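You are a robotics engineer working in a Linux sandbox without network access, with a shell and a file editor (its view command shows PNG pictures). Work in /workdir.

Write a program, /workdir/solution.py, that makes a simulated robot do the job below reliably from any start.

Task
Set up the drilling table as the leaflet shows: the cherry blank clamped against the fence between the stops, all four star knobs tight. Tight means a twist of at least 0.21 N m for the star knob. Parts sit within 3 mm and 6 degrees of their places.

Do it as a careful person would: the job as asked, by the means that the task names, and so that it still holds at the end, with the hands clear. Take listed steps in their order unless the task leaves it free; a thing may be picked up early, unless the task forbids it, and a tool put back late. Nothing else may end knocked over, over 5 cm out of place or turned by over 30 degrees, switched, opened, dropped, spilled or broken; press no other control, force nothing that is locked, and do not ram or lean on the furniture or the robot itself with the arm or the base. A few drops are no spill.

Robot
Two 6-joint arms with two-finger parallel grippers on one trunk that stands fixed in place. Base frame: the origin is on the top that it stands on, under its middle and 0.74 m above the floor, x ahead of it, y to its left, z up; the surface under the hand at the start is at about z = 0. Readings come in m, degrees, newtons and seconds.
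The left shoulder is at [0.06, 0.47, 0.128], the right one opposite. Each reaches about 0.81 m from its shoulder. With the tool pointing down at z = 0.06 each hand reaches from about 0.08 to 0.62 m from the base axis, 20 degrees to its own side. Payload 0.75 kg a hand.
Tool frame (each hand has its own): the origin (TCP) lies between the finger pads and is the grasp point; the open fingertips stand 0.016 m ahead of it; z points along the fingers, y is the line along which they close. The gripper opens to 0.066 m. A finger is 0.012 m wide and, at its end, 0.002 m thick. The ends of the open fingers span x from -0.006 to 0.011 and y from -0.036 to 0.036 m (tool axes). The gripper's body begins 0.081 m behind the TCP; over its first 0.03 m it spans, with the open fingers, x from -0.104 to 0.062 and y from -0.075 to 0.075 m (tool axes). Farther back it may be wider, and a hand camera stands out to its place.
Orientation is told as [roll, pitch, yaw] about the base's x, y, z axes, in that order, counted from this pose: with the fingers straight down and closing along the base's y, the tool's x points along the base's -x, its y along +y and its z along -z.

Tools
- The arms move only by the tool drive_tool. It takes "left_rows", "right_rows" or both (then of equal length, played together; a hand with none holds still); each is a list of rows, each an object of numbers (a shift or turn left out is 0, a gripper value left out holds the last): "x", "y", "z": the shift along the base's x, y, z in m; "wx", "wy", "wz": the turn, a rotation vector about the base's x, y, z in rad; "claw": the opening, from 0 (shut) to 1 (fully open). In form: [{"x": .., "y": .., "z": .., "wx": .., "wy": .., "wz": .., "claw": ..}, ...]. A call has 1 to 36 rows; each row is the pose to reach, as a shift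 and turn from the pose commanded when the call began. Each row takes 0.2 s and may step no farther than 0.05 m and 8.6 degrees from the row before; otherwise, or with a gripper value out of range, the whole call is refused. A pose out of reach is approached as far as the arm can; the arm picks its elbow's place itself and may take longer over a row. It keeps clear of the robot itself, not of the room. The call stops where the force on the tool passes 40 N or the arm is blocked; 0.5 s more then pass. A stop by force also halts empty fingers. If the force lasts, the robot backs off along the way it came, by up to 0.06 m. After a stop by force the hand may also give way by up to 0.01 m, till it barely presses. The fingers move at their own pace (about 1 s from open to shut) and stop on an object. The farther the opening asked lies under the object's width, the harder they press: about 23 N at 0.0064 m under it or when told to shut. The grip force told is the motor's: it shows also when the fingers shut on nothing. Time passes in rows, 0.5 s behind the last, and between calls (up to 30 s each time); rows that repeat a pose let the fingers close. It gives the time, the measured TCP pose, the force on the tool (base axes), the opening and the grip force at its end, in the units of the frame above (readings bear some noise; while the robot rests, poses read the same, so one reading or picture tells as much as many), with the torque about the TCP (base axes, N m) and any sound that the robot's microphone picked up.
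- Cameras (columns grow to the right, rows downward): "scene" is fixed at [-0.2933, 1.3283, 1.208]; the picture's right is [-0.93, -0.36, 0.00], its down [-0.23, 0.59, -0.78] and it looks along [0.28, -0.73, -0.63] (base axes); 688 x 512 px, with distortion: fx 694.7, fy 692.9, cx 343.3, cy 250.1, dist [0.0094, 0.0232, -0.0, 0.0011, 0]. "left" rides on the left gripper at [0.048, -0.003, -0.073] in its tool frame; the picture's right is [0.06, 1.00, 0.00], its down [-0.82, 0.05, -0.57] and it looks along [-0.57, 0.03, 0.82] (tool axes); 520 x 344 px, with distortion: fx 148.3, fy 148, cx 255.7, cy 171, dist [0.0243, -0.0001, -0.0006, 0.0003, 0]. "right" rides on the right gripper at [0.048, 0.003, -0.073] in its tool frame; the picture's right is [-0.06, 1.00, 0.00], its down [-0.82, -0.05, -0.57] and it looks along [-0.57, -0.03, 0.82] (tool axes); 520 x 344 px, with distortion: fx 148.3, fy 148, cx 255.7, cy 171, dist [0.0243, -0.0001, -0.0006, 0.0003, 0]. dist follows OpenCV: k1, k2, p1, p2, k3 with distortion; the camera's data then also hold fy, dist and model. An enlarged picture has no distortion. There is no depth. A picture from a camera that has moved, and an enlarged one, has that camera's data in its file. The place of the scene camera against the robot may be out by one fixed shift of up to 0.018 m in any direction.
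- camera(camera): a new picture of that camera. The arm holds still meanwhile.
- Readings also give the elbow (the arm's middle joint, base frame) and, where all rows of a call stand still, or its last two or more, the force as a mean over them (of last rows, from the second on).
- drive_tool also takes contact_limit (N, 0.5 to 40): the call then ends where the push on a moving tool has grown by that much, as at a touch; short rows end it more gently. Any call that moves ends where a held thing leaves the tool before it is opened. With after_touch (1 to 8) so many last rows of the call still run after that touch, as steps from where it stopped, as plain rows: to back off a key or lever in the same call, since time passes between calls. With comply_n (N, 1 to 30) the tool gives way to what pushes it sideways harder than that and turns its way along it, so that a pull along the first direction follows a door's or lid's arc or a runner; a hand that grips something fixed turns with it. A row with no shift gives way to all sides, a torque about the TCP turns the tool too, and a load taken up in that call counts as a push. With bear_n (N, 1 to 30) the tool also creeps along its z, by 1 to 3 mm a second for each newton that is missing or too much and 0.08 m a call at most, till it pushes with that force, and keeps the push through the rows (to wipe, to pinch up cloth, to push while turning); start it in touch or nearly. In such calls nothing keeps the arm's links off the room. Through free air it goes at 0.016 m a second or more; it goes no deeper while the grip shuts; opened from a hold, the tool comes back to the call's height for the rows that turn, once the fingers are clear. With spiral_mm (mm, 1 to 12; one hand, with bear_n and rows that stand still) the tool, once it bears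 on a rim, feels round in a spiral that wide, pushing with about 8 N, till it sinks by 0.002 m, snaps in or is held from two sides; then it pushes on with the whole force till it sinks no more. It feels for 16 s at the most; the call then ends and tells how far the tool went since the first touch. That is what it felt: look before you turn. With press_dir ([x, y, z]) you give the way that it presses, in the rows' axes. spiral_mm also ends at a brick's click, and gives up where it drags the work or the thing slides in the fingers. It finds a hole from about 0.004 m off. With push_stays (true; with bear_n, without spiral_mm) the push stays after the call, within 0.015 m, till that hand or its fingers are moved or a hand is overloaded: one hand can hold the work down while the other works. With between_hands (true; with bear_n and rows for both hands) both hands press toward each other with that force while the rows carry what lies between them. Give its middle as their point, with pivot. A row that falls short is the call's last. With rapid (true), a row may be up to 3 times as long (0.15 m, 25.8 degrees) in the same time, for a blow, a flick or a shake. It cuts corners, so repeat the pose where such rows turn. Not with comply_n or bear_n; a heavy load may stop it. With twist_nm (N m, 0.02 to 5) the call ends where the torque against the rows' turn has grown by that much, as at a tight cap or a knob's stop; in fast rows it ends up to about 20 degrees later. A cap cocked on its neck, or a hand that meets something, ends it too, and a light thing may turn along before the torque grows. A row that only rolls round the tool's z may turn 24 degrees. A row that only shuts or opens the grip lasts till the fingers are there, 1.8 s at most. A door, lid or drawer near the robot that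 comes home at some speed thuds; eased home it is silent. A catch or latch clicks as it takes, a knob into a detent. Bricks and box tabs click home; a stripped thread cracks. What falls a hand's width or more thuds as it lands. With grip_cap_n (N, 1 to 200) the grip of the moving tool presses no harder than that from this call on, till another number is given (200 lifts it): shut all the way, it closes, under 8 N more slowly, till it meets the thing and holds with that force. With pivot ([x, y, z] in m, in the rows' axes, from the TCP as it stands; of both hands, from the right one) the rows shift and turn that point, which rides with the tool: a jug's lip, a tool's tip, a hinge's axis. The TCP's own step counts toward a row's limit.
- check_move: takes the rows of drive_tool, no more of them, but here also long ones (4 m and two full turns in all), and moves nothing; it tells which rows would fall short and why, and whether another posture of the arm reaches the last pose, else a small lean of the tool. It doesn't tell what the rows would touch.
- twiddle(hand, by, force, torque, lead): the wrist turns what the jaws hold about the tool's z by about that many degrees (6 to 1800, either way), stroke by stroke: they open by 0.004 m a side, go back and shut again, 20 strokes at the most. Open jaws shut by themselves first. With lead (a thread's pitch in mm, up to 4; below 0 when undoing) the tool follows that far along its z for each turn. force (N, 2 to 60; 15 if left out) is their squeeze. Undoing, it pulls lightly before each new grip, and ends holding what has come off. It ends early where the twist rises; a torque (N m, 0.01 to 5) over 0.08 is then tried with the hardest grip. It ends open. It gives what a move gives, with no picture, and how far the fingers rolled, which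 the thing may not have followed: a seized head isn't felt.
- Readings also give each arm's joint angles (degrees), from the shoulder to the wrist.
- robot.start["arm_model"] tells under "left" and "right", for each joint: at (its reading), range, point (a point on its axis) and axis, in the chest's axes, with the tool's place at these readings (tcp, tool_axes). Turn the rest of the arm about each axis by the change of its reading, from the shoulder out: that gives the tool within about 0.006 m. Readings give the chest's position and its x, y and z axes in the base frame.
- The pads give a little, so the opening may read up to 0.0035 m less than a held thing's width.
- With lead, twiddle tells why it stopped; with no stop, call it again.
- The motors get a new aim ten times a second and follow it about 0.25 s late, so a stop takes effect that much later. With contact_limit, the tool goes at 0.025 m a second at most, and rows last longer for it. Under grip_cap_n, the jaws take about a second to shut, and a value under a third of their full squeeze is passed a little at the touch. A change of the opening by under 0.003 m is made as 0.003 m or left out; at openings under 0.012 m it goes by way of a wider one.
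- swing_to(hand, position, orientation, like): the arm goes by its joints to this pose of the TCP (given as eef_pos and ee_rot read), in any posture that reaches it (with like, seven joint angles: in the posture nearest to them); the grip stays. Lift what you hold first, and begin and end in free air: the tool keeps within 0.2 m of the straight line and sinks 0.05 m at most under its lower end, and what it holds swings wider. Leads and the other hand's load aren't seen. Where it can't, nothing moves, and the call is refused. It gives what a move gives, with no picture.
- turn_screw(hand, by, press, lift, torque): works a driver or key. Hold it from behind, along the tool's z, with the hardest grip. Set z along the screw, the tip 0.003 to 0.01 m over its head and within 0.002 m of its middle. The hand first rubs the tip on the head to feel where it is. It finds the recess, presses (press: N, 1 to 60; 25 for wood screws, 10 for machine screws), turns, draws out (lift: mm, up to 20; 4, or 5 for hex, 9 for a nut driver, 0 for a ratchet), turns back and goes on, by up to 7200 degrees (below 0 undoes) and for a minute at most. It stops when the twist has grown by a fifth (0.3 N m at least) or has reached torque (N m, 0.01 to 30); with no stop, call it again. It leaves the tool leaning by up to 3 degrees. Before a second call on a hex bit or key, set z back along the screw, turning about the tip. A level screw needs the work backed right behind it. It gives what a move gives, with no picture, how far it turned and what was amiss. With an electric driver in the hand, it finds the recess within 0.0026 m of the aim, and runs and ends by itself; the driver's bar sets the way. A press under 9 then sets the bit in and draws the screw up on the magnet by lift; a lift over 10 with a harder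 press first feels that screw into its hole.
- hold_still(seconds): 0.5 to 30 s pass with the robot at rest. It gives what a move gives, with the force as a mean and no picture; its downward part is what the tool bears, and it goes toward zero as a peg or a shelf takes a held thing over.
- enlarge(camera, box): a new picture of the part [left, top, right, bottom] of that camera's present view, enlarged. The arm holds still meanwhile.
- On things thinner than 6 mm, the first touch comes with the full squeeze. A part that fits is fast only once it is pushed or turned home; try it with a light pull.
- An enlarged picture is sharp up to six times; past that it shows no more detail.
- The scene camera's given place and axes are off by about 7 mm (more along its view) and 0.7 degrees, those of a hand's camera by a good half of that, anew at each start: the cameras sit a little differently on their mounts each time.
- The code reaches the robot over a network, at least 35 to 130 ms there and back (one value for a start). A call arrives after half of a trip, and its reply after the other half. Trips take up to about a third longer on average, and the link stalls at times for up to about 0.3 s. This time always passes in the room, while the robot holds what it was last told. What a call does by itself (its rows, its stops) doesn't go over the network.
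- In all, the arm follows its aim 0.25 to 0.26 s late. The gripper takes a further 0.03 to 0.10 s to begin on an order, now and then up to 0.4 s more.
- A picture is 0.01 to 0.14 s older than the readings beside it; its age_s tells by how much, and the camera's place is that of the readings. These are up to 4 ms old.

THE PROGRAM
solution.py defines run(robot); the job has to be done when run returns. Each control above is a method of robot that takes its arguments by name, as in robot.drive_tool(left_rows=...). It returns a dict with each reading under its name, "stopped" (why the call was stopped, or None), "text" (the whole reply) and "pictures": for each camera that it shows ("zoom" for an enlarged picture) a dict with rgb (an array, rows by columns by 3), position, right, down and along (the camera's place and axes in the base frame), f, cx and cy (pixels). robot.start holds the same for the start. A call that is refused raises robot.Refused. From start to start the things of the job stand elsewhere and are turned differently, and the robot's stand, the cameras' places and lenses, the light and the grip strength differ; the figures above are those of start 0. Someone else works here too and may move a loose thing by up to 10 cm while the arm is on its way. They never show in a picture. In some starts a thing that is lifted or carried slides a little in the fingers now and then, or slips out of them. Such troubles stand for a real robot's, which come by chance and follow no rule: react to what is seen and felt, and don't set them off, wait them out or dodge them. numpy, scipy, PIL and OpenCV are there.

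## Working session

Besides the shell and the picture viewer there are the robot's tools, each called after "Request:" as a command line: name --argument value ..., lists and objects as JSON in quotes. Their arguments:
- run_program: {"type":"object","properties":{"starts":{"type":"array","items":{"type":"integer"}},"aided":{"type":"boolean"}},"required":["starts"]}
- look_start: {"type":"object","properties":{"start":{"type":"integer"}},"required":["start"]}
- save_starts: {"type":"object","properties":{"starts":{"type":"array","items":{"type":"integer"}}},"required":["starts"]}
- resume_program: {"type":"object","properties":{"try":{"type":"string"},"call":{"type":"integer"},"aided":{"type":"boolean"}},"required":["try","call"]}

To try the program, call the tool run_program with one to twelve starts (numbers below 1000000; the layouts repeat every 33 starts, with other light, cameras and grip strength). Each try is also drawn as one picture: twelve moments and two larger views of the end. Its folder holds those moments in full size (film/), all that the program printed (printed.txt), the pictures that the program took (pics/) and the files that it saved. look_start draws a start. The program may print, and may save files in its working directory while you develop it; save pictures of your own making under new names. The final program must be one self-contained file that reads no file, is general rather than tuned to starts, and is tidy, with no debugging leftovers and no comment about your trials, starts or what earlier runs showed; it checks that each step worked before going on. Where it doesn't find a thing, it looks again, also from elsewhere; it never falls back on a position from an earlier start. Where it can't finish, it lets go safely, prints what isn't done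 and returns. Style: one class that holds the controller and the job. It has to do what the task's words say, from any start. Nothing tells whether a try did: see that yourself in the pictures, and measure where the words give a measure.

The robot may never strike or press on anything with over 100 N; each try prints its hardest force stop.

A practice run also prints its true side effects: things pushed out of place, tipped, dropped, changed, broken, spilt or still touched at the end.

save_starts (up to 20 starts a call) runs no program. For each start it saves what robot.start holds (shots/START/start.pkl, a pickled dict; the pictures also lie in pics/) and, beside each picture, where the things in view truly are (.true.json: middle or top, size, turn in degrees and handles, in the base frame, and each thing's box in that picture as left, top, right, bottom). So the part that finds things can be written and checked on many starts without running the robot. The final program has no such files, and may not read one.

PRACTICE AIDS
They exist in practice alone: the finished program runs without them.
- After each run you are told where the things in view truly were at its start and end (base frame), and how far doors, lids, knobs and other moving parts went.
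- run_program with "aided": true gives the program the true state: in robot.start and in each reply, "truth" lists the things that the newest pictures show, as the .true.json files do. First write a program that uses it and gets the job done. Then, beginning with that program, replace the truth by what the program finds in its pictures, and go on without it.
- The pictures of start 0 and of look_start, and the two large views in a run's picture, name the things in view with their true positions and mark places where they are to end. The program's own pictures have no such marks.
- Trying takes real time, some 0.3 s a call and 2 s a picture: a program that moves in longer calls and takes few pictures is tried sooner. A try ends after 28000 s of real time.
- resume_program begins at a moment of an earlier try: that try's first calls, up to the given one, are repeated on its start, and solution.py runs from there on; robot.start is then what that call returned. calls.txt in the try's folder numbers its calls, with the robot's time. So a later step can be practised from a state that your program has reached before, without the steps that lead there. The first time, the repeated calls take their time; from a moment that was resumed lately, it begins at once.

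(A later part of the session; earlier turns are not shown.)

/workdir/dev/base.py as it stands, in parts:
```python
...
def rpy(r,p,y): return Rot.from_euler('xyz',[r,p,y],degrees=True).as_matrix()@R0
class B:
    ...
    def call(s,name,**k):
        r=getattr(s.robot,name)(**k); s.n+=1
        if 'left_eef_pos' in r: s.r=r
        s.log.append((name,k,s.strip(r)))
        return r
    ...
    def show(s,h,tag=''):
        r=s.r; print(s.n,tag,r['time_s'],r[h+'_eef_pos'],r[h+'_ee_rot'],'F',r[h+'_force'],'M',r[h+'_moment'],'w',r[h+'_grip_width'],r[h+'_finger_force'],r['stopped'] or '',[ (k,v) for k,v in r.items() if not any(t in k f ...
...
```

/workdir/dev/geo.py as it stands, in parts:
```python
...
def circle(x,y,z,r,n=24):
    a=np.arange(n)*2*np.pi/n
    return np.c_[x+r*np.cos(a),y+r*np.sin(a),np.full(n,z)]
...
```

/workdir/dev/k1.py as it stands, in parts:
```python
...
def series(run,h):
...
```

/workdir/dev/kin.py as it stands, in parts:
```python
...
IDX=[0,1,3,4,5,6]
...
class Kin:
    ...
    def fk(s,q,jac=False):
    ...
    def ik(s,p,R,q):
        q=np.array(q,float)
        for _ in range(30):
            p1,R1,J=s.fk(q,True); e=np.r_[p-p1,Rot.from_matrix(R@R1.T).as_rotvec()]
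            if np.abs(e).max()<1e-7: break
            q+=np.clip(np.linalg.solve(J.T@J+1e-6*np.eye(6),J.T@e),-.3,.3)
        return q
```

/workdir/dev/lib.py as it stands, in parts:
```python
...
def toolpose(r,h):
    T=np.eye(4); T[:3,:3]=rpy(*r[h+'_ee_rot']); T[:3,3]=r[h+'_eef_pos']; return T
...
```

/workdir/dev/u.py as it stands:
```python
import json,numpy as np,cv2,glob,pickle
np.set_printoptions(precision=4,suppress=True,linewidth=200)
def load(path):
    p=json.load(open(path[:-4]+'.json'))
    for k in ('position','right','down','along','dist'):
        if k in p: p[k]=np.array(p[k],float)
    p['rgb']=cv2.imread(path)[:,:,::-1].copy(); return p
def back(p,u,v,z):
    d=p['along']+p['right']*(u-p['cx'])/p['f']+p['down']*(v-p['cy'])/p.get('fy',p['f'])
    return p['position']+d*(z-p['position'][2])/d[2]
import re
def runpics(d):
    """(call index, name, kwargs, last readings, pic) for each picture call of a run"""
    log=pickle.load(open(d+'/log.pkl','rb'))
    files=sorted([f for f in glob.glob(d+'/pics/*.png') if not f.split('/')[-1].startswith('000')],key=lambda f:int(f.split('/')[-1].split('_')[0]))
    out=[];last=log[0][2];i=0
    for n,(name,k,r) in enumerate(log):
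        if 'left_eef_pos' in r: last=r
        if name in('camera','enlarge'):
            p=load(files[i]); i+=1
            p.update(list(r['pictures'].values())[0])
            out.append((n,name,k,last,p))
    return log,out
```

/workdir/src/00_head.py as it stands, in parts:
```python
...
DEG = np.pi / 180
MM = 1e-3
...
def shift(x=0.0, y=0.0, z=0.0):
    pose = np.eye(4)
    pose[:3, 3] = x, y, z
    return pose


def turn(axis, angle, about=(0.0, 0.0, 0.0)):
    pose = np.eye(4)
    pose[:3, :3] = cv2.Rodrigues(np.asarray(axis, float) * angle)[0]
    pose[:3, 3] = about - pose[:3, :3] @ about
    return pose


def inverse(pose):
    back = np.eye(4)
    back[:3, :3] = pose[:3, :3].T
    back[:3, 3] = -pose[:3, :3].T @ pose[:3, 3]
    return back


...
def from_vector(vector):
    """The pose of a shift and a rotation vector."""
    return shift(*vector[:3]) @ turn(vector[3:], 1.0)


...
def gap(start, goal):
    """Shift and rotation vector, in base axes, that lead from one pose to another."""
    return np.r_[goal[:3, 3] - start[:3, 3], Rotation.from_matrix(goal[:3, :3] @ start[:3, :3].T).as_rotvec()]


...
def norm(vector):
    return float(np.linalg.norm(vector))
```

View /workdir/v/m1.png

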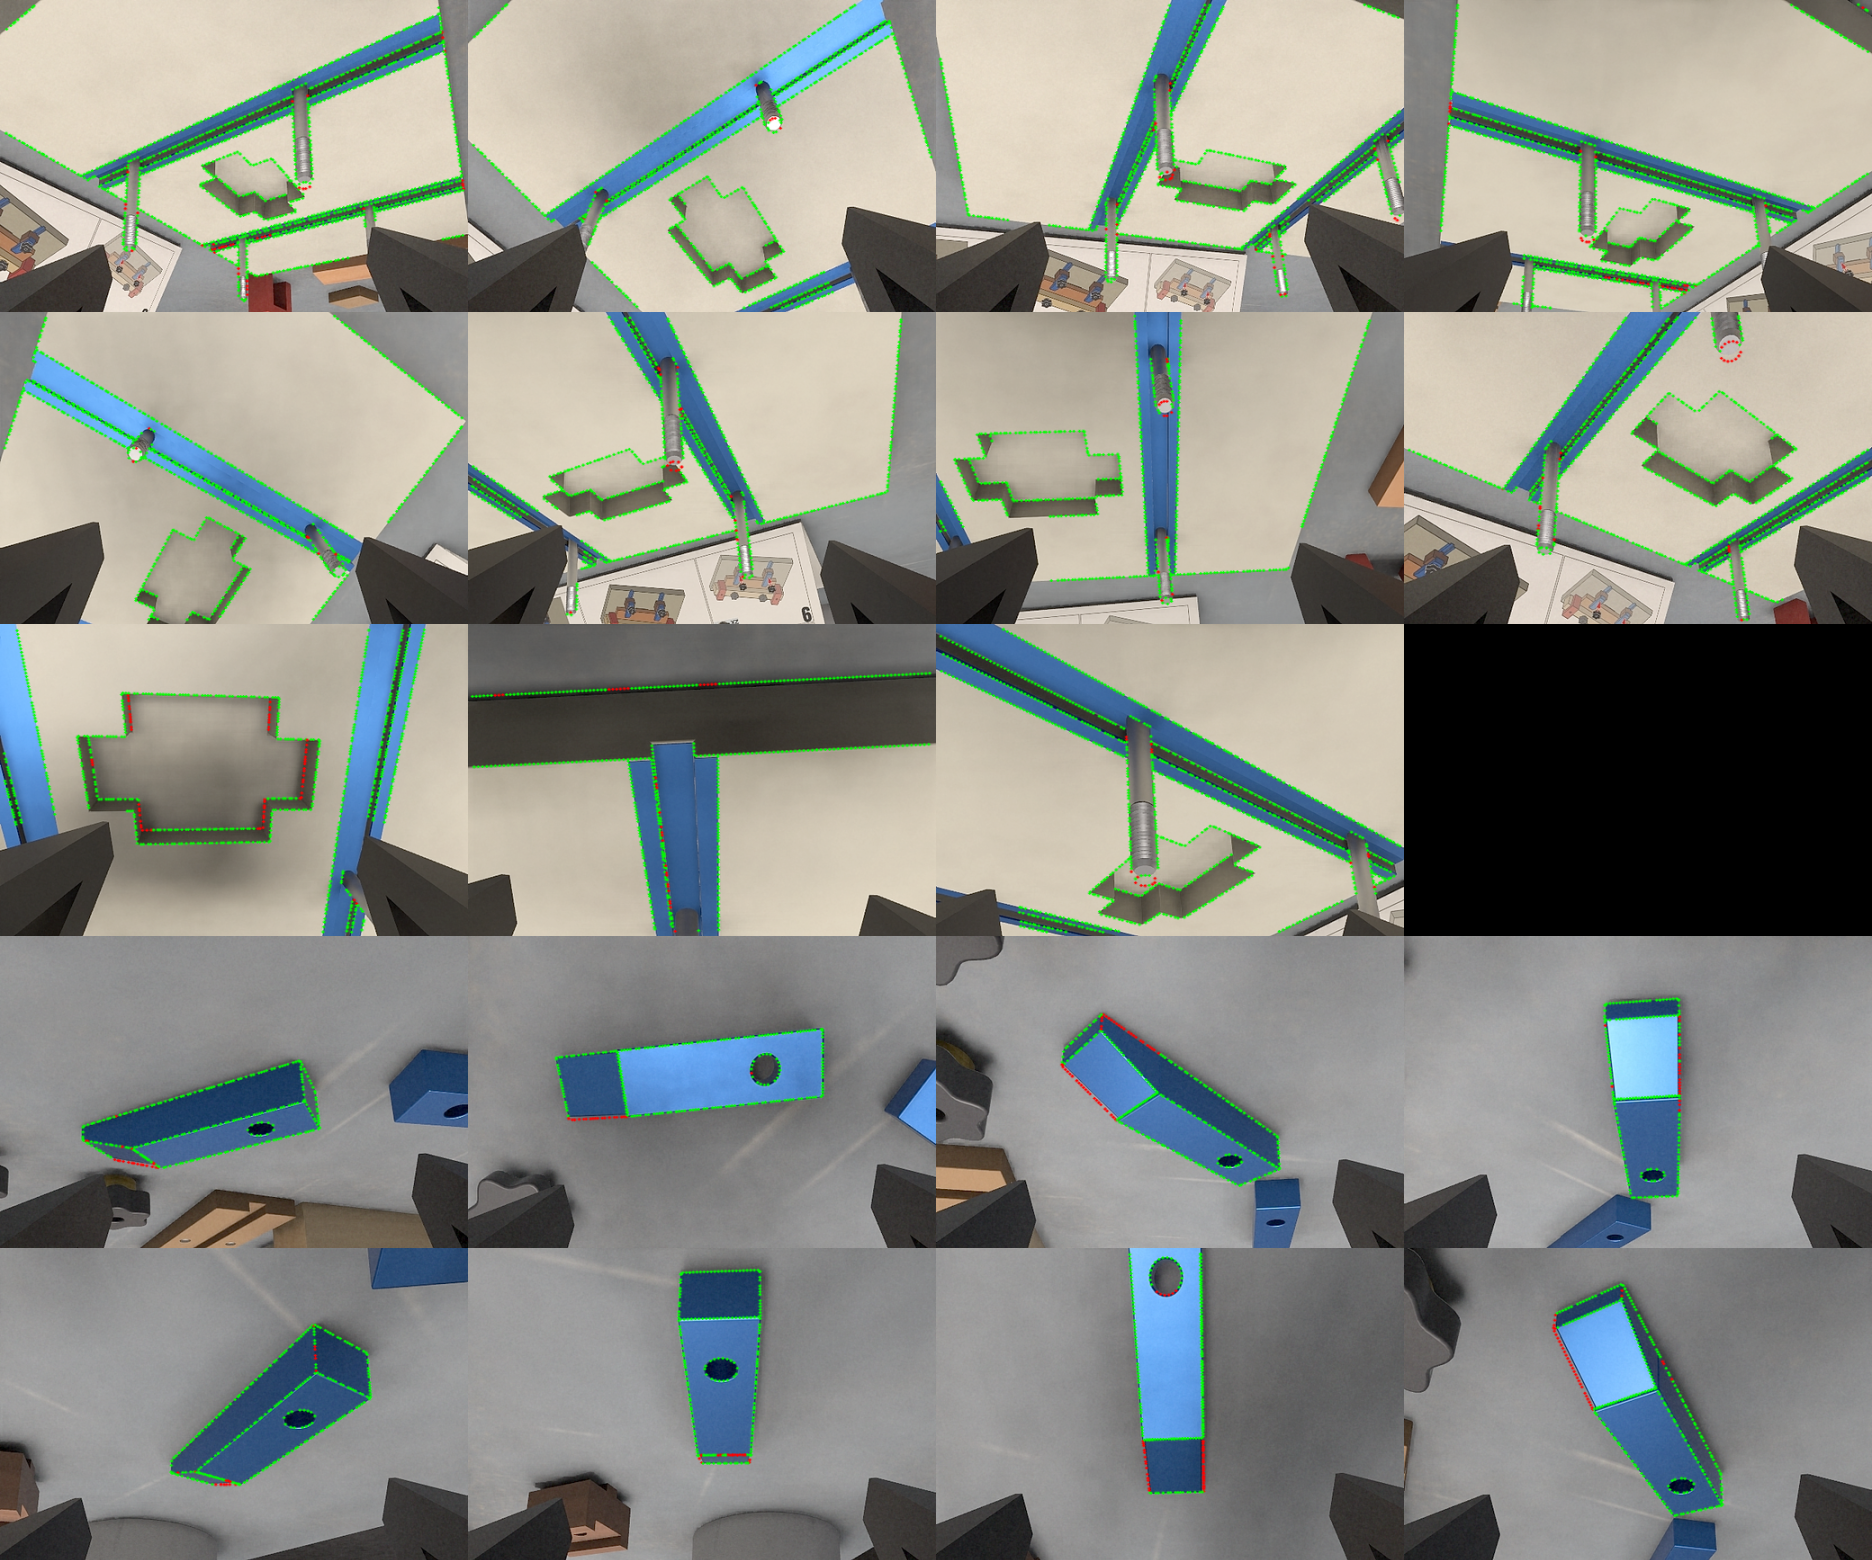

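```bash
cd /workdir/dev; cat > plot.py <<'EOF'
import cv2,numpy as np
COL=[(200,0,0),(0,140,0),(0,0,220),(200,150,0),(180,0,180),(0,160,220),(0,0,0)]
def panel(Y,title='',x=None,W=1200,H=220,line=True):
    Y=np.array(Y,float); Y=Y[:,None] if Y.ndim==1 else Y; x=np.arange(len(Y)) if x is None else np.array(x,float)
    im=np.full((H,W,3),255,np.uint8); lo,hi=np.nanmin(Y),np.nanmax(Y); hi+=1e-9
    px=lambda v:(50+(v-x.min())/(np.ptp(x)+1e-9)*(W-60)); py=lambda v:H-15-(v-lo)/(hi-lo)*(H-30)
    for lim,vert in (((lo,hi),0),((x.min(),x.max()),1)):
        st=10**np.floor(np.log10((lim[1]-lim[0]+1e-9)/3)); st*=1 if (lim[1]-lim[0])/st<9 else 2 if (lim[1]-lim[0])/st<18 else 5
        for t in np.arange(np.ceil(lim[0]/st),lim[1]/st)*st:
            if vert: cv2.line(im,(int(px(t)),0),(int(px(t)),H),(225,)*3); cv2.putText(im,f'{t:g}',(int(px(t)),H-2),0,0.35,(0,0,0))
            else: cv2.line(im,(45,int(py(t))),(W,int(py(t))),(225,)*3); cv2.putText(im,f'{t:.3g}',(2,int(py(t))+4),0,0.38,(0,0,0))
    for j in range(Y.shape[1]):
        P=np.c_[px(x),py(Y[:,j])].astype(np.int32)
        if line: cv2.polylines(im,[P],False,COL[j%7],1,cv2.LINE_AA)
        for p in P: cv2.circle(im,tuple(map(int,p)),2,COL[j%7],-1)
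        cv2.putText(im,str(j),(200+15*j,12),0,0.45,COL[j%7],2)
    cv2.putText(im,title,(55,12),0,0.45,(0,0,0)); return im
def save(ps,f='/workdir/v/m1.png'): cv2.imwrite(f,np.vstack(ps))
EOF
cat > k2.py <<'EOF'
from lib import *
from k1 import series
from plot import *
log=pickle.load(open('../runs/006_start0/log.pkl','rb'))
S=series('006_start0','right'); R=[r for n,k,r in log[1:] if n=='drive_tool' and 'right_rows' in k]
q=np.array([s[0] for s in S]); e=np.array([s[1] for s in S])
save([panel((q-q[0])/DEG,'q'),panel(e/DEG,'e'),panel([r['right_force'] for r in R],'F'),panel([r['right_moment'] for r in R],'M'),panel(np.array([s[3][:3] for s in S])*1e3,'cmd-pos')])
print(q[0]/DEG)
EOF
python3 k2.py
```

```text
[ 52.0763  46.3642  33.1148   0.135  100.7591  52.048 ]
```

View /workdir/v/m1.png

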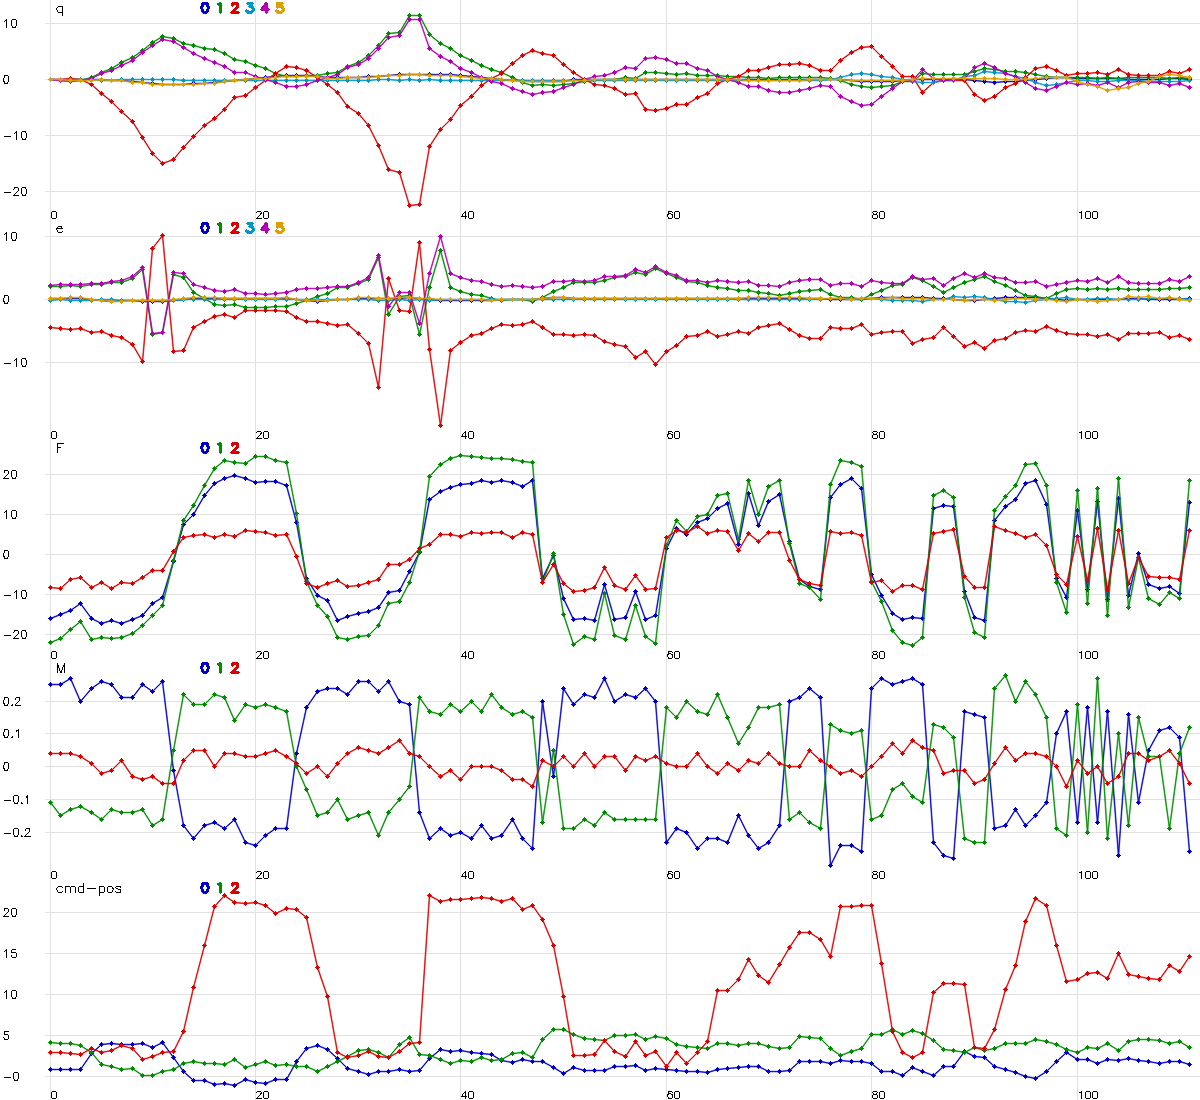

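```bash
cd /workdir; cat > dev/e6.py <<'EOF'
def run(robot):
    b=B(robot); h='right'; K=Kin(robot.start,h)
    b.call('swing_to',hand='left',position=[0.25,0.35,0.25],orientation=[0,0,0])
    for P,js in (([0.35,-0.07,0.15],range(6)),([0.3,-0.3,0.12],(1,2)),([0.39,-0.02,0.12],(1,2,4))):
        r=b.call('swing_to',hand=h,position=P,orientation=[0,0,30]); b.show(h,'swing')
        q=K.ik(np.array(P),rpy(0,0,30),np.radians(np.array(r[h+'_joint angles'])[IDX]))
        def to(q1):
            nonlocal q
            p0,Ra=K.fk(q); p1,Rb=K.fk(q1); q=q1
            row=dict(zip(('x','y','z','wx','wy','wz'),map(float,np.r_[p1-p0,Rot.from_matrix(Rb@Ra.T).as_rotvec()])))
            b.call('drive_tool',right_rows=[row]); b.log[-1][1]['q']=q1
        for j in js:
            st=np.radians([0.1,0.4,0.3,0.15,0.15,0.15][j])
            for s in [1]*8+[-1]*14+[1]*10+[-4]:
                to(q+np.eye(6)[j]*s*st)
    b.save()
EOF
cat dev/base.py dev/kin.py dev/e6.py > solution.py
```

```text
(no output)
```

Request:
run_program --starts '[0,7]' --aided true

```text
start 0: the program ran to its end; ended at 296 s after 367 calls; force stops 0; side effects: none; picture: runs/010_start0/film.png
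truly, at the start (base frame, m): drilling table middle [0.395, 0.06, 0.044], turned -90.0 degrees; backer insert middle [0.453, 0.463, 0.009], turned -73.0 degrees; maple fence middle [0.224, 0.021, 0.029], turned -87.0 degrees; cherry rail blank middle [0.338, 0.324, 0.01], turned -5.0 degrees; stop block middle [0.535, 0.332, 0.029], turned 1.0 degrees; walnut riser middle [0.413, -0.427, 0.015], turned -55.0 degrees; hold-down arm middle [0.067, -0.151, 0.008], turned 15.0 degrees; stop block middle [0.276, 0.416, 0.029], turned 102.0 degrees; walnut riser middle [0.121, -0.045, 0.015], turned 125.0 degrees; hold-down arm middle [0.134, -0.254, 0.008], turned -128.0 degrees; star knob middle [0.22, -0.263, 0.011], turned -108.0 degrees; star knob middle [0.202, -0.335, 0.011], turned -85.0 degrees; star knob middle [0.288, -0.281, 0.011], turned -71.0 degrees; star knob middle [0.346, -0.376, 0.011], turned -5.0 degrees; drilling table leaflet middle [0.67, -0.041, 0.133], turned -87.0 degrees
truly, at the end (base frame, m): drilling table middle [0.395, 0.06, 0.044], turned -90.0 degrees; backer insert middle [0.453, 0.463, 0.009], turned -73.0 degrees; maple fence middle [0.224, 0.021, 0.029], turned -87.0 degrees; cherry rail blank middle [0.338, 0.324, 0.01], turned -5.0 degrees; stop block middle [0.535, 0.332, 0.029], turned 1.0 degrees; walnut riser middle [0.413, -0.427, 0.015], turned -55.0 degrees; hold-down arm middle [0.067, -0.151, 0.008], turned 15.0 degrees; stop block middle [0.276, 0.416, 0.029], turned 102.0 degrees; walnut riser middle [0.121, -0.045, 0.015], turned 125.0 degrees; hold-down arm middle [0.134, -0.254, 0.008], turned -128.0 degrees; star knob middle [0.22, -0.263, 0.011], turned -108.0 degrees; star knob middle [0.202, -0.335,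 0.011], turned -85.0 degrees; star knob middle [0.288, -0.281, 0.011], turned -71.0 degrees; star knob middle [0.346, -0.376, 0.011], turned -5.0 degrees; drilling table leaflet middle [0.67, -0.041, 0.133], turned -87.0 degrees
2 swing 3.0 [0.3489, -0.0747, 0.1432] [-0.6, 1.5, 29.5] F [-9.7, -13.8, -4.1] M [-0.25, 0.05, -0.04] w 0.066 0.1  []
201 swing 161.9 [0.2999, -0.2988, 0.1128] [-0.1, 1.6, 30.0] F [8.8, 7.4, 1.2] M [-0.14, 0.25, -0.04] w 0.066 0.1  []
268 swing 216.6 [0.3898, -0.0228, 0.1111] [-0.3, 1.0, 30.0] F [-14.4, -21.0, -5.6] M [0.25, -0.08, 0.04] w 0.066 0.2  []

start 7: the program ran to its end; ended at 307 s after 367 calls; force stops 0; side effects: none; picture: runs/010_start7/film.png
truly, at the start (base frame, m): drilling table middle [0.345, -0.04, 0.044], turned -90.0 degrees; backer insert middle [0.443, 0.309, 0.009], turned -105.0 degrees; maple fence middle [0.188, -0.012, 0.029], turned -94.0 degrees; cherry rail blank middle [0.255, 0.227, 0.01], turned 13.0 degrees; stop block middle [0.104, 0.028, 0.029], turned 39.0 degrees; walnut riser middle [0.047, -0.09, 0.015], turned 20.0 degrees; hold-down arm middle [0.358, -0.279, 0.008], turned -86.0 degrees; stop block middle [0.273, 0.409, 0.029], turned 64.0 degrees; walnut riser middle [0.453, -0.474, 0.015], turned 101.0 degrees; hold-down arm middle [0.372, -0.38, 0.008], turned -142.0 degrees; star knob middle [0.057, -0.319, 0.011], turned -126.0 degrees; star knob middle [0.178, -0.409, 0.011], turned -41.0 degrees; star knob middle [0.288, -0.377, 0.011], turned -35.0 degrees; star knob middle [0.171, -0.331, 0.011], turned -17.0 degrees; drilling table leaflet middle [0.615, -0.049, 0.133], turned -95.0 degrees
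truly, at the end (base frame, m): drilling table middle [0.345, -0.04, 0.044], turned -90.0 degrees; backer insert middle [0.443, 0.309, 0.009], turned -105.0 degrees; maple fence middle [0.188, -0.012, 0.029], turned -94.0 degrees; cherry rail blank middle [0.255, 0.227, 0.01], turned 13.0 degrees; stop block middle [0.104, 0.028, 0.029], turned 39.0 degrees; walnut riser middle [0.047, -0.09, 0.015], turned 20.0 degrees; hold-down arm middle [0.358, -0.279, 0.008], turned -86.0 degrees; stop block middle [0.273, 0.409, 0.029], turned 64.0 degrees; walnut riser middle [0.453, -0.474, 0.015], turned 101.0 degrees; hold-down arm middle [0.372, -0.38, 0.008], turned -142.0 degrees; star knob middle [0.057, -0.319, 0.011], turned -126.0 degrees; star knob middle [0.178, -0.409, 0.011], turned -41.0 degrees; star knob middle [0.288, -0.377, 0.011], turned -35.0 degrees; star knob middle [0.171, -0.331, 0.011], turned -17.0 degrees; drilling table leaflet middle [0.615, -0.049, 0.133], turned -95.0 degrees
2 swing 3.9 [0.3486, -0.074, 0.1429] [-0.5, 1.3, 29.8] F [-9.9, -14.0, -3.0] M [-0.24, 0.21, 0.04] w 0.0661 0.0  []
201 swing 168.2 [0.2994, -0.2988, 0.1129] [0.0, 1.5, 30.1] F [9.1, 7.5, 2.0] M [-0.19, 0.25, -0.02] w 0.0661 0.0  []
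268 swing 224.8 [0.3901, -0.0227, 0.1113] [-0.4, 1.2, 30.1] F [-15.6, -22.0, -6.0] M [0.2, -0.17, 0.03] w 0.0661 0.0  []
```

```bash
cd /workdir/dev; cat > k3.py <<'EOF'
from lib import *
from kin import Kin,IDX
from plot import *
ps=[]
for s in (0,7):
    log=pickle.load(open(f'../runs/010_start{s}/log.pkl','rb')); K=Kin(log[0][2],'right'); E=[];Q=[];F=[];Tq=[]
    for n,k,r in log:
        if 'q' not in k: continue
        T=toolpose(r,'right'); q=K.ik(T[:3,3],T[:3,:3],k['q']); qj=np.radians(np.array(r['right_joint angles'])[IDX])
        E.append(k['q']-qj); Q.append(k['q']-q); F.append(np.r_[r['right_force'],r['right_moment']])
    ps+=[panel(np.array(E)/DEG,'cmd - joint reading',W=1700,H=330)]
    if s==0: ps+=[panel(np.array(Q)/DEG,'cmd - ik',W=1700,H=330),panel(np.array(F)[:,:3],'F',W=1700)]
save(ps)
EOF
python3 k3.py
```

```text
(no output)
```

View /workdir/v/m1.png

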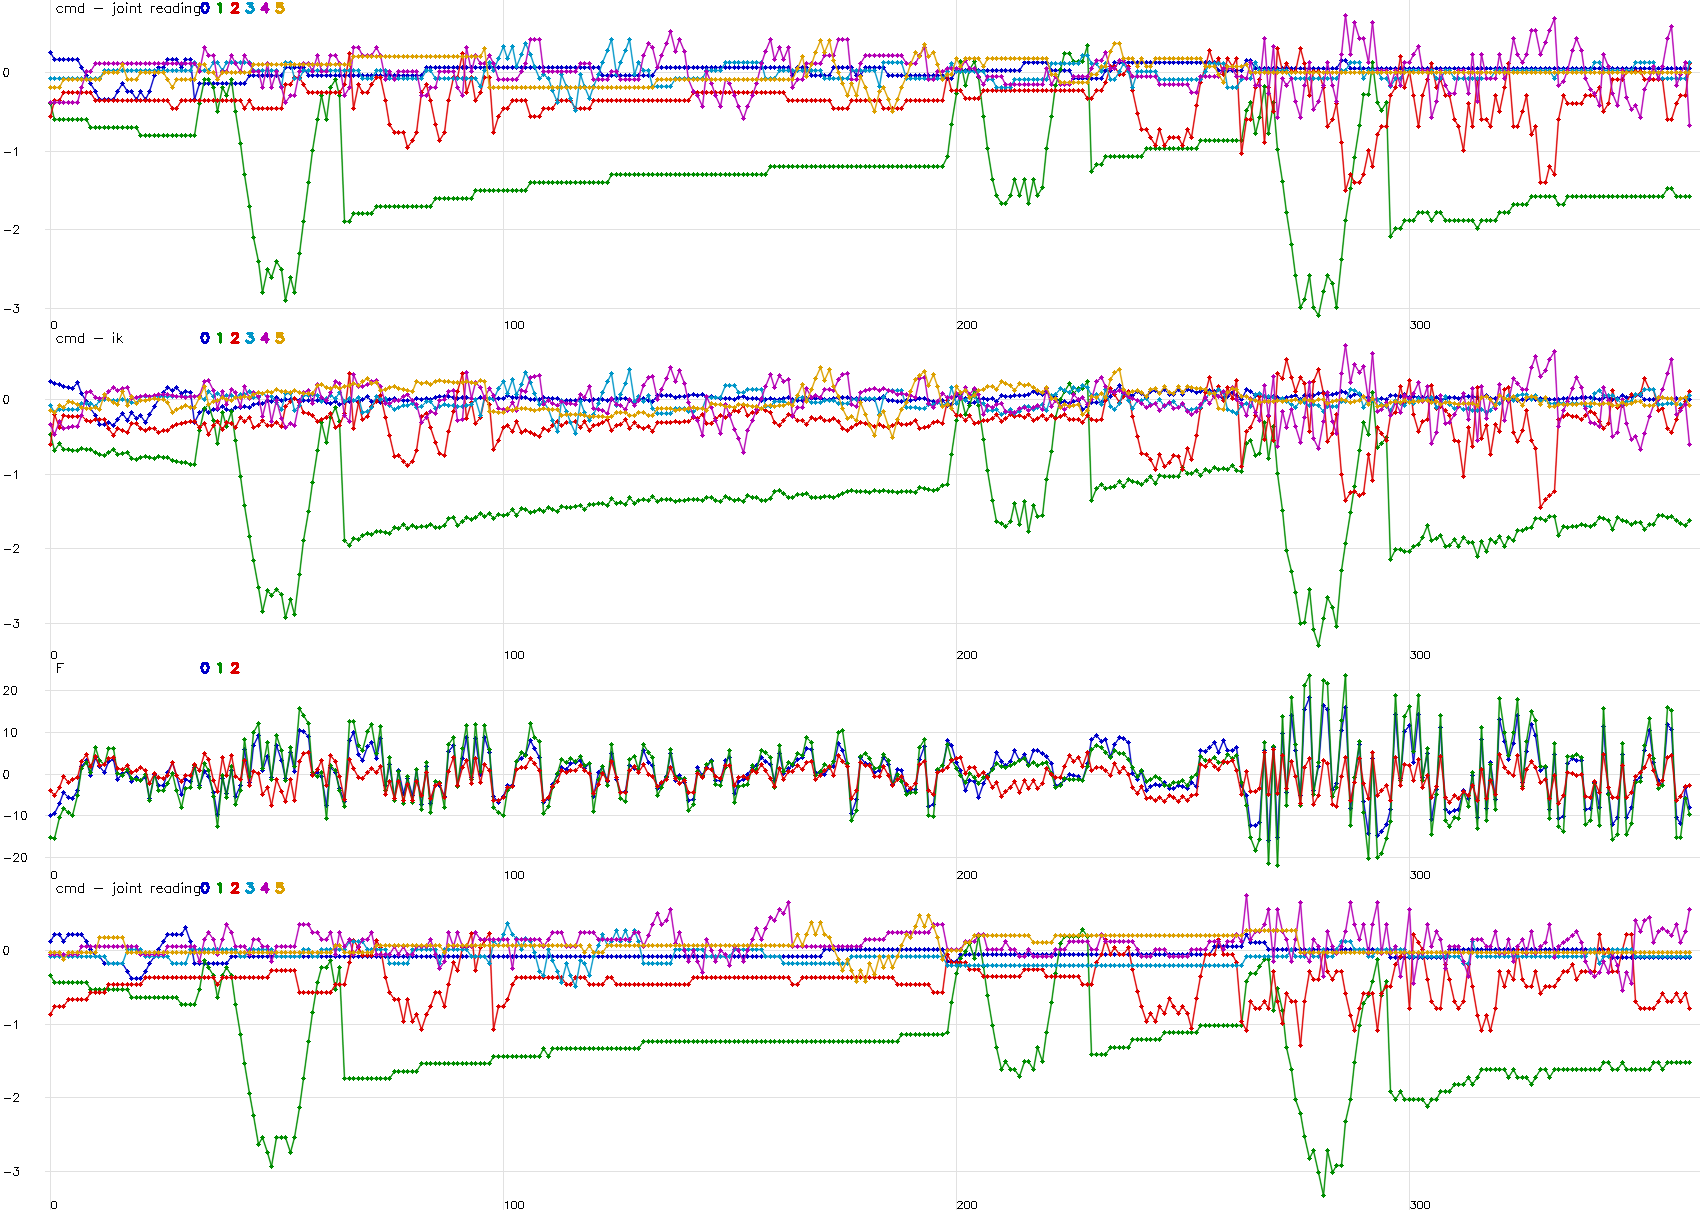

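```bash
cd /workdir/dev; cat > k3.py <<'EOF'
from lib import *
from kin import Kin,IDX
from plot import *
ps=[]
s=0
log=pickle.load(open(f'../runs/010_start{s}/log.pkl','rb')); K=Kin(log[0][2],'right'); E=[];Q=[];F=[];Tq=[]
for n,k,r in log:
    if 'q' not in k: continue
    T=toolpose(r,'right'); q=K.ik(T[:3,3],T[:3,:3],k['q']); qj=np.radians(np.array(r['right_joint angles'])[IDX])
    qc=k['q'].copy(); qc[1]=qj[1]
    p,R=K.fk(qc); C=np.eye(4);C[:3,:3]=R;C[:3,3]=p
    az=turn(Z,-qj[0])[:3,:3]; g=gap(T,C); E.append(np.r_[az@g[:3]*1e3,az@g[3:]/DEG]); Q.append(qj-k['q']*0); F.append(r['time_s'])
E=np.array(E)[:198]; Q=np.array(Q)[:198]
save([panel(E[:,:3],'cart err mm (rad,tan,z)',W=1700,H=330),panel(E[:,3:],'deg',W=1700,H=330),panel((Q-Q[0])/DEG,'q',W=1700,H=400)])
print(np.diff(F)[:40]); print(log[40][2]['text'])
EOF
python3 k3.py
```

```text
[0.8 0.7 0.8 0.8 0.8 0.8 0.8 0.8 0.8 0.8 0.8 0.8 0.8 0.8 0.8 0.8 0.7 0.9 0.7 0.8 0.8 0.8 0.8 0.8 0.8 0.8 0.8 0.9 0.8 0.8 0.8 0.8 0.8 0.8 0.8 0.8 0.7 0.8 0.8 0.8]
time_s: 33.2
left_eef_pos: [0.2505, 0.3497, 0.2451]
left_ee_rot: [0.6, 0.8, 0.1]
left_force: [2.3, -2.0, 0.0]
left_moment: [0.02, 0.04, 0.04]
left_grip_width: 0.066
left_finger_force: 0.0
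left_joint angles: [32.3, -24.6, 0.0, 110.9, -0.1, 94.7, 32.4]
left_elbow: [0.0001, 0.508, 0.4261]
right_eef_pos: [0.3487, -0.0704, 0.1262]
right_ee_rot: [-1.3, 2.7, 30.1]
right_force: [-9.6, -12.6, -4.2]
right_moment: [0.23, -0.18, -0.05]
right_grip_width: 0.066
right_finger_force: 0.2
right_joint angles: [54.2, 30.8, 0.0, 64.8, -0.1, 87.4, 24.1]
right_elbow: [0.1799, -0.304, 0.3551]
right joints allow a turn about the tool's z of: [150.0, -200.0]
chest position: [-0.0001, -0.0001, 0.1281]
chest axes: [[1.0, 0.0, 0.0], [0.0, 1.0, 0.0], [0.0, 0.0, 1.0]]
```

View /workdir/v/m1.png

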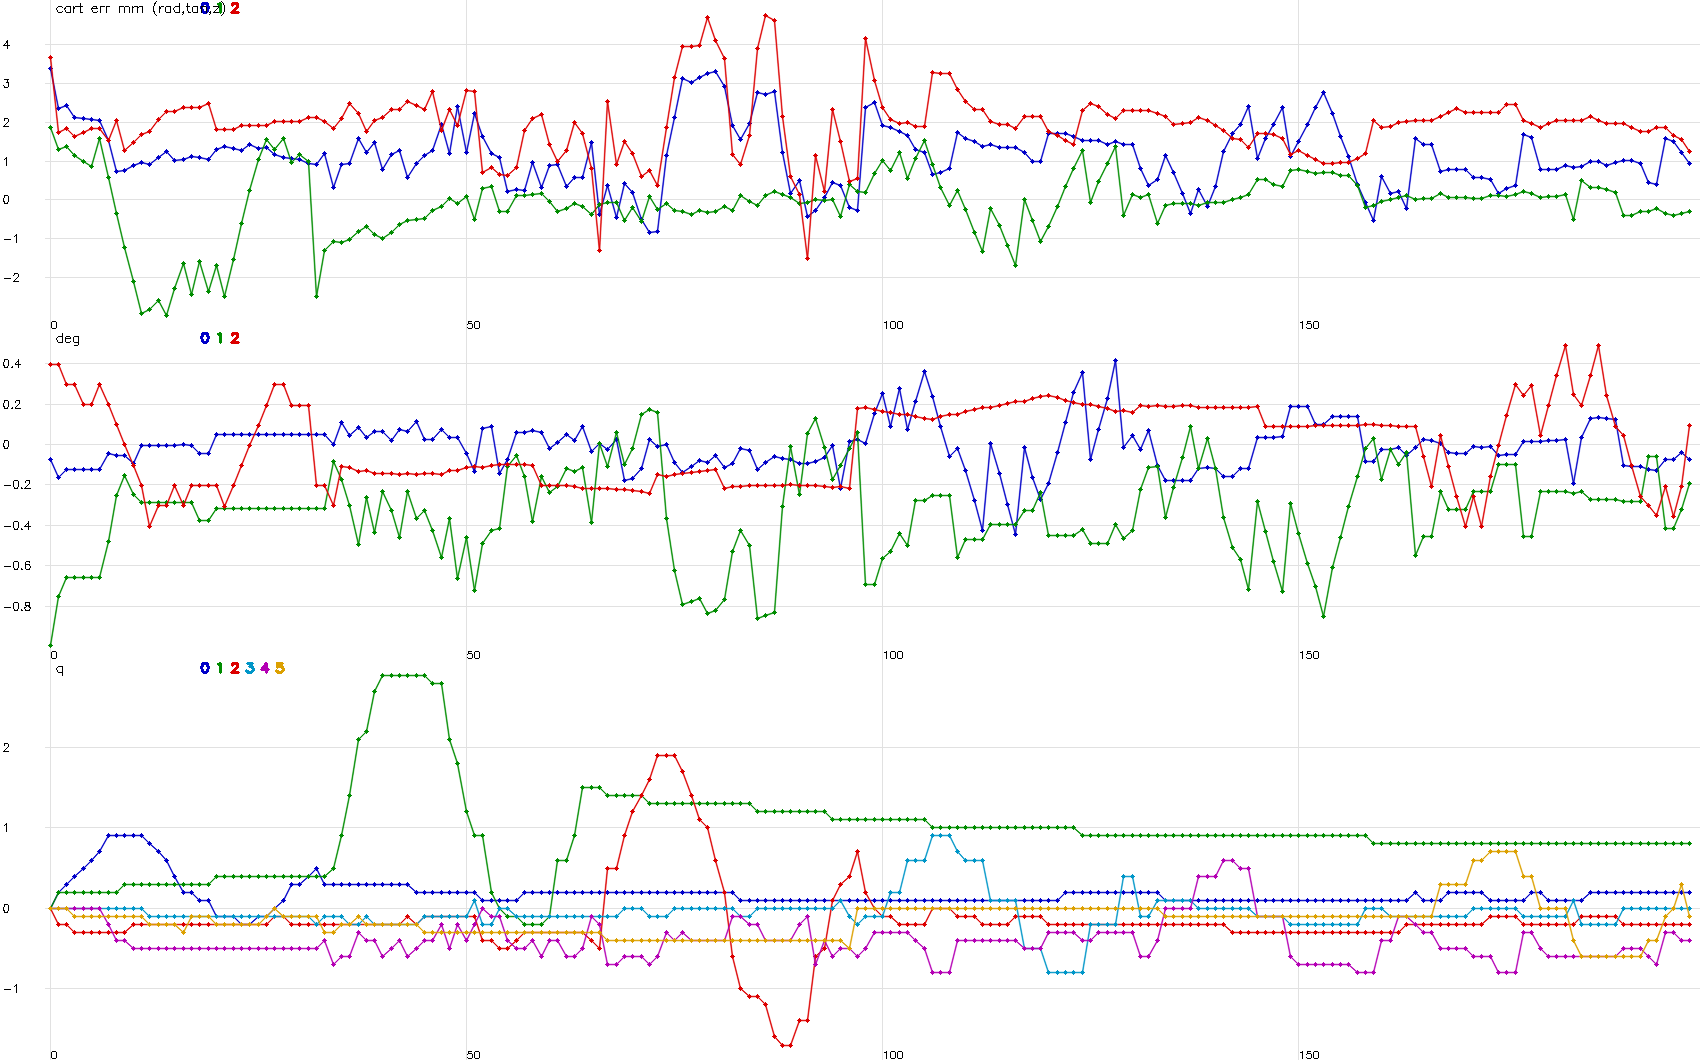

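```bash
cd /workdir/dev; cat c1.py; python3 - <<'EOF'
from lib import *
st=pickle.load(open('../shots/0/start.pkl','rb'))
print(st['arm_model']['right'])
import json
R={}
for s in range(33):
    T=json.load(open(f'../shots/{s}/pics/000_scene.true.json'))['things']
    for t in T:
        c=np.array(t['centre'][:2]); d=min(norm(c-(0.06,0.47)),norm(c-(0.06,-0.47)))
        R.setdefault(t['name'],[]).append((d,norm(c),s))
for k,v in R.items():
    v=np.array(v); print(k,len(v),'shoulder dist',v[:,0].min().round(3),v[v[:,0].argmin(),2],v[:,0].max().round(3),v[v[:,0].argmax(),2],'origin dist',v[:,1].min().round(3),v[v[:,1].argmin(),2])
EOF
```

```text
from lib import *
from mont import mont
import time
TP={0:(.395,.06),7:(.345,-.04),9:(.395,-.04)}
M=build('table')
out=[];ims=[]
for s in (0,7,9):
    log,P=runpics(f'/workdir/runs/008_start{s}')
    for n,name,k,r,p in P:
        if name!='camera': continue
        h=k['camera']; v=make_view(p,campose(p)); F=toolpose(r,h); body=[(M,shift(*TP[s],0))]; oth=[(finger_mask(r[h+'_grip_width']),F)]
        t=time.time()
        Fr=shift(*F[:3,3])
        c=search(v,body,Fr,grid((.015,.005),(.015,.005),(.01,.01),(4*DEG,2*DEG),(4*DEG,2*DEG),(2*DEG,2*DEG)),oth,blur=2.0,keep=4)
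        best=None
        for sc,mv in c:
            f=refine(v,[(M,mv@body[0][1])],mv@Fr,[.01]*3+[3*DEG]*3,oth,(6,4,3))
            f.move=f.move@mv
            if best is None or f.share>best.share: best=f
        true=inverse(best.move)@F
        e=gap(F,true)
        if s==0: print(s,n,h[0],'share %.2f'%best.share,best.count,(e[:3]*1000).round(1),(e[3:]/DEG).round(1),'%.2fs'%(time.time()-t))
        out.append(dict(s=s,n=n,h=h,r=r,p=p,T=best.move@body[0][1],share=best.share))
        if s==0 and len(ims)<6: ims.append(draw(v,best.edges,best.votes,1.5))
pickle.dump(out,open('/workdir/dev/c1.pkl','wb'))
mont(ims,'/workdir/v/m1.png',2)
{'at': [49.22, 2.02, 0.0, 73.93, 0.11, 104.68, 49.12], 'range': [[-175.0, 175.0], [-104.0, 70.0], [0.0, 0.0], [2.0, 178.0], [-175.0, 175.0], [-105.0, 126.0], [-175.0, 175.0]], 'point': [[0.06, -0.47, -0.048], [0.06, -0.47, 0.0], [0.06, -0.47, 0.0], [0.1058, -0.4169, 0.2978], [0.2325, -0.27, 0.3463], [0.2959, -0.1966, 0.3706], [0.295, -0.1973, 0.2659]], 'axis': [[0.0, 0.0, 1.0], [-0.7572, 0.6532, 0.0], [0.0, 0.0, 0.0], [-0.7572, 0.6532, 0.0], [0.6337, 0.7345, 0.2428], [-0.7575, 0.6529, 0.0019], [-0.0085, -0.007, -0.9999]], 'slides': [False, False, False, False, False, False, False], 'tcp': [0.2942, -0.198, 0.1709], 'tool_axes': [[-1.0, -0.0013, 0.0077], [-0.0013, 1.0, -0.007], [-0.0077, -0.007, -0.9999]]}
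drilling table 33 shoulder dist 0.473 30.0 0.569 10.0 origin dist 0.301 30.0
backer insert 33 shoulder dist 0.177 17.0 0.645 5.0 origin dist 0.429 9.0
maple fence 33 shoulder dist 0.409 3.0 0.5 10.0 origin dist 0.102 31.0
cherry rail blank 33 shoulder dist 0.23 31.0 0.483 27.0 origin dist 0.305 21.0
stop block 66 shoulder dist 0.146 13.0 0.547 18.0 origin dist 0.108 7.0
walnut riser 66 shoulder dist 0.156 22.0 0.538 22.0 origin dist 0.097 9.0
hold-down arm 66 shoulder dist 0.157 25.0 0.581 12.0 origin dist 0.142 4.0
star knob 131 shoulder dist 0.13 17.0 0.434 11.0 origin dist 0.193 30.0
drilling table leaflet 30 shoulder dist 0.604 31.0 0.792 8.0 origin dist 0.576 30.0
```

```bash
cd /workdir/dev; sed -i "s/out.append(dict(s=s,n=n,h=h,r=r,p=p,T=best.move@body\[0\]\[1\],share=best.share))/out.append(dict(s=s,n=n,h=h,r=r,p=p,T=best.move@body[0][1],share=best.share,fit=best,frame=best.move@Fr))/; s/if s==0: print/if 0: print/" c1.py; sed -i "s/^M=build('table')/G['floor']=1; M=build('table')/" c1.py; python3 c1.py
cat > c7.py <<'EOF'
from lib import *
from kin import Kin,IDX
from scipy.optimize import least_squares
D=pickle.load(open('c1.pkl','rb'))
TP={0:(.395,.06),7:(.345,-.04),9:(.395,-.04)}
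for s in (0,7,9):
  st=pickle.load(open(f'../runs/008_start{s}/log.pkl','rb'))[0][2]
  print(st['chest position'],st['chest axes'])
  for h in ('left','right'):
    K=Kin(st,h); O=[d for d in D if d['s']==s and d['h']==h and d['share']>0.7 and d['r'][h+'_grip_width']>0.06]
    for d in O:
        F=toolpose(d['r'],h); d['q']=K.ik(F[:3,3],F[:3,:3],np.radians(np.array(d['r'][h+'_joint angles'])[IDX])); d['F']=F
        d['true']=shift(*TP[s],0)@inverse(d['T'])@F; d['W']=np.linalg.cholesky(np.linalg.inv(d['fit'].doubt+np.diag([3e-4**2]*3+[(0.1*DEG)**2]*3))).T
    def err(x,d):
        p,R=K.fk(d['q']+x[:6]*DEG); T=np.eye(4);T[:3,:3]=R;T[:3,3]=p
        T=from_vector(np.r_[x[12:15]*MM,x[15:18]*DEG])@T@from_vector(np.r_[x[6:9]*MM,x[9:12]*DEG])
        return gap(T,d['true'])
    for nm,sig in (('off+cam',[4]*6+[4]*3+[.5]*3+[1e-3]*6),('+base',[4]*6+[4]*3+[.5]*3+[5]*3+[1]*3)):
        r=least_squares(lambda x:np.r_[np.concatenate([d['W']@err(x,d) for d in O]),x/sig],np.zeros(18),x_scale=sig,loss='soft_l1')
        E=np.array([err(r.x,d) for d in O])/([MM]*3+[DEG]*3)
        print(s,h,nm,len(O),'rms',np.sqrt((E**2).mean(0)).round(2),'off',r.x[:6].round(1),'cam',r.x[6:12].round(1),'base',r.x[12:].round(1))
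EOF
python3 c7.py
```

```text
[-0.0001, -0.0001, 0.1281] [[1.0, 0.0004, 0.0], [-0.0004, 1.0, 0.0], [0.0, 0.0, 1.0]]
0 left off+cam 31 rms [0.73 0.72 1.32 0.16 0.23 0.08] off [ 1.5  1.  -0.7 -5.4  1.7 -1.6] cam [ 4.3  1.5 -5.9 -0.4  0.   0. ] base [ 0. -0. -0.  0.  0. -0.]
0 left +base 31 rms [0.28 0.3  0.95 0.15 0.17 0.07] off [ 1.2 -0.4  0.2 -5.   1.9 -1.4] cam [ 5.1  1.6 -4.6 -0.3 -0.1  0. ] base [ 1.3 -0.3 -6.3  0.7 -0.1 -0.6]
0 right off+cam 30 rms [1.11 1.12 1.69 0.25 0.36 0.1 ] off [ 1.3 -0.8  1.  -1.2 -2.7  0.8] cam [ 4.3 -1.3 -1.4 -0.  -0.3  0. ] base [-0. -0. -0. -0. -0. -0.]
0 right +base 30 rms [0.27 0.34 0.78 0.13 0.12 0.07] off [ 1.2  0.5  0.1 -1.  -3.1 -0.1] cam [ 3.6 -1.8 -4.3 -0.2 -0.1 -0. ] base [-2.5  0.6  0.2 -0.1 -0.5 -0.8]
[-0.0003, 0.0002, 0.1278] [[1.0, 0.0, 0.0], [0.0, 1.0, 0.0], [0.0, 0.0, 1.0]]
7 left off+cam 28 rms [0.46 0.58 0.85 0.21 0.22 0.12] off [-0.6 -0.   0.2  1.   0.7  0.1] cam [-4.8  0.7  5.2 -0.3 -0.1 -0. ] base [ 0. -0.  0.  0.  0. -0.]
7 left +base 28 rms [0.34 0.47 0.85 0.19 0.2  0.11] off [-0.6  0.   0.5  1.1  0.5  0.4] cam [-4.3  0.5  5.6 -0.2 -0.2 -0. ] base [ 1.3  1.   1.5 -0.1 -0.2 -0.4]
7 right off+cam 31 rms [0.92 0.84 1.13 0.1  0.19 0.11] off [ 0.1  1.  -0.6 -2.5  1.3  0.8] cam [-2.2 -3.7  2.4  0.2  0.1  0. ] base [ 0.  0. -0. -0.  0.  0.]
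7 right +base 31 rms [0.29 0.31 0.44 0.07 0.1  0.06] off [ 0.2 -0.4  0.5 -2.6  1.3  1.4] cam [-1.8 -4.5  4.4  0.1  0.   0. ] base [ 1.4  1.1 -1.7 -0.3  0.1  0.6]
[0.0001, -0.0001, 0.128] [[1.0, 0.0, 0.0], [0.0, 1.0, 0.0], [0.0, 0.0, 1.0]]
9 left off+cam 28 rms [0.92 0.83 1.06 0.29 0.45 0.1 ] off [ 0.   0.5 -0.6 -1.2  1.9  0.1] cam [-3.2 -4.9  2.7  0.  -0.1 -0. ] base [ 0. -0.  0.  0.  0. -0.]
9 left +base 28 rms [0.61 0.51 0.8  0.2  0.37 0.09] off [ 0.1 -0.4  0.  -1.2  1.9  0.4] cam [-2.5 -5.3  3.9 -0.1 -0.3 -0. ] base [ 1.   0.7 -0.2  0.3  0.5 -0.3]
9 right off+cam 30 rms [0.74 0.68 0.58 0.24 0.25 0.07] off [-0.7 -0.4  0.   1.9  0.2 -1.6] cam [-4.7  1.7  5.1  0.2  0.1 -0. ] base [-0. -0. -0.  0.  0. -0.]
9 right +base 30 rms [0.4  0.52 0.68 0.17 0.17 0.04] off [-0.4 -0.5 -0.3  1.7  0.3 -1.5] cam [-4.7  1.6  4.1  0.1  0.  -0. ] base [-0.2 -0.9 -0.2 -0.1  0.5 -0.1]
```

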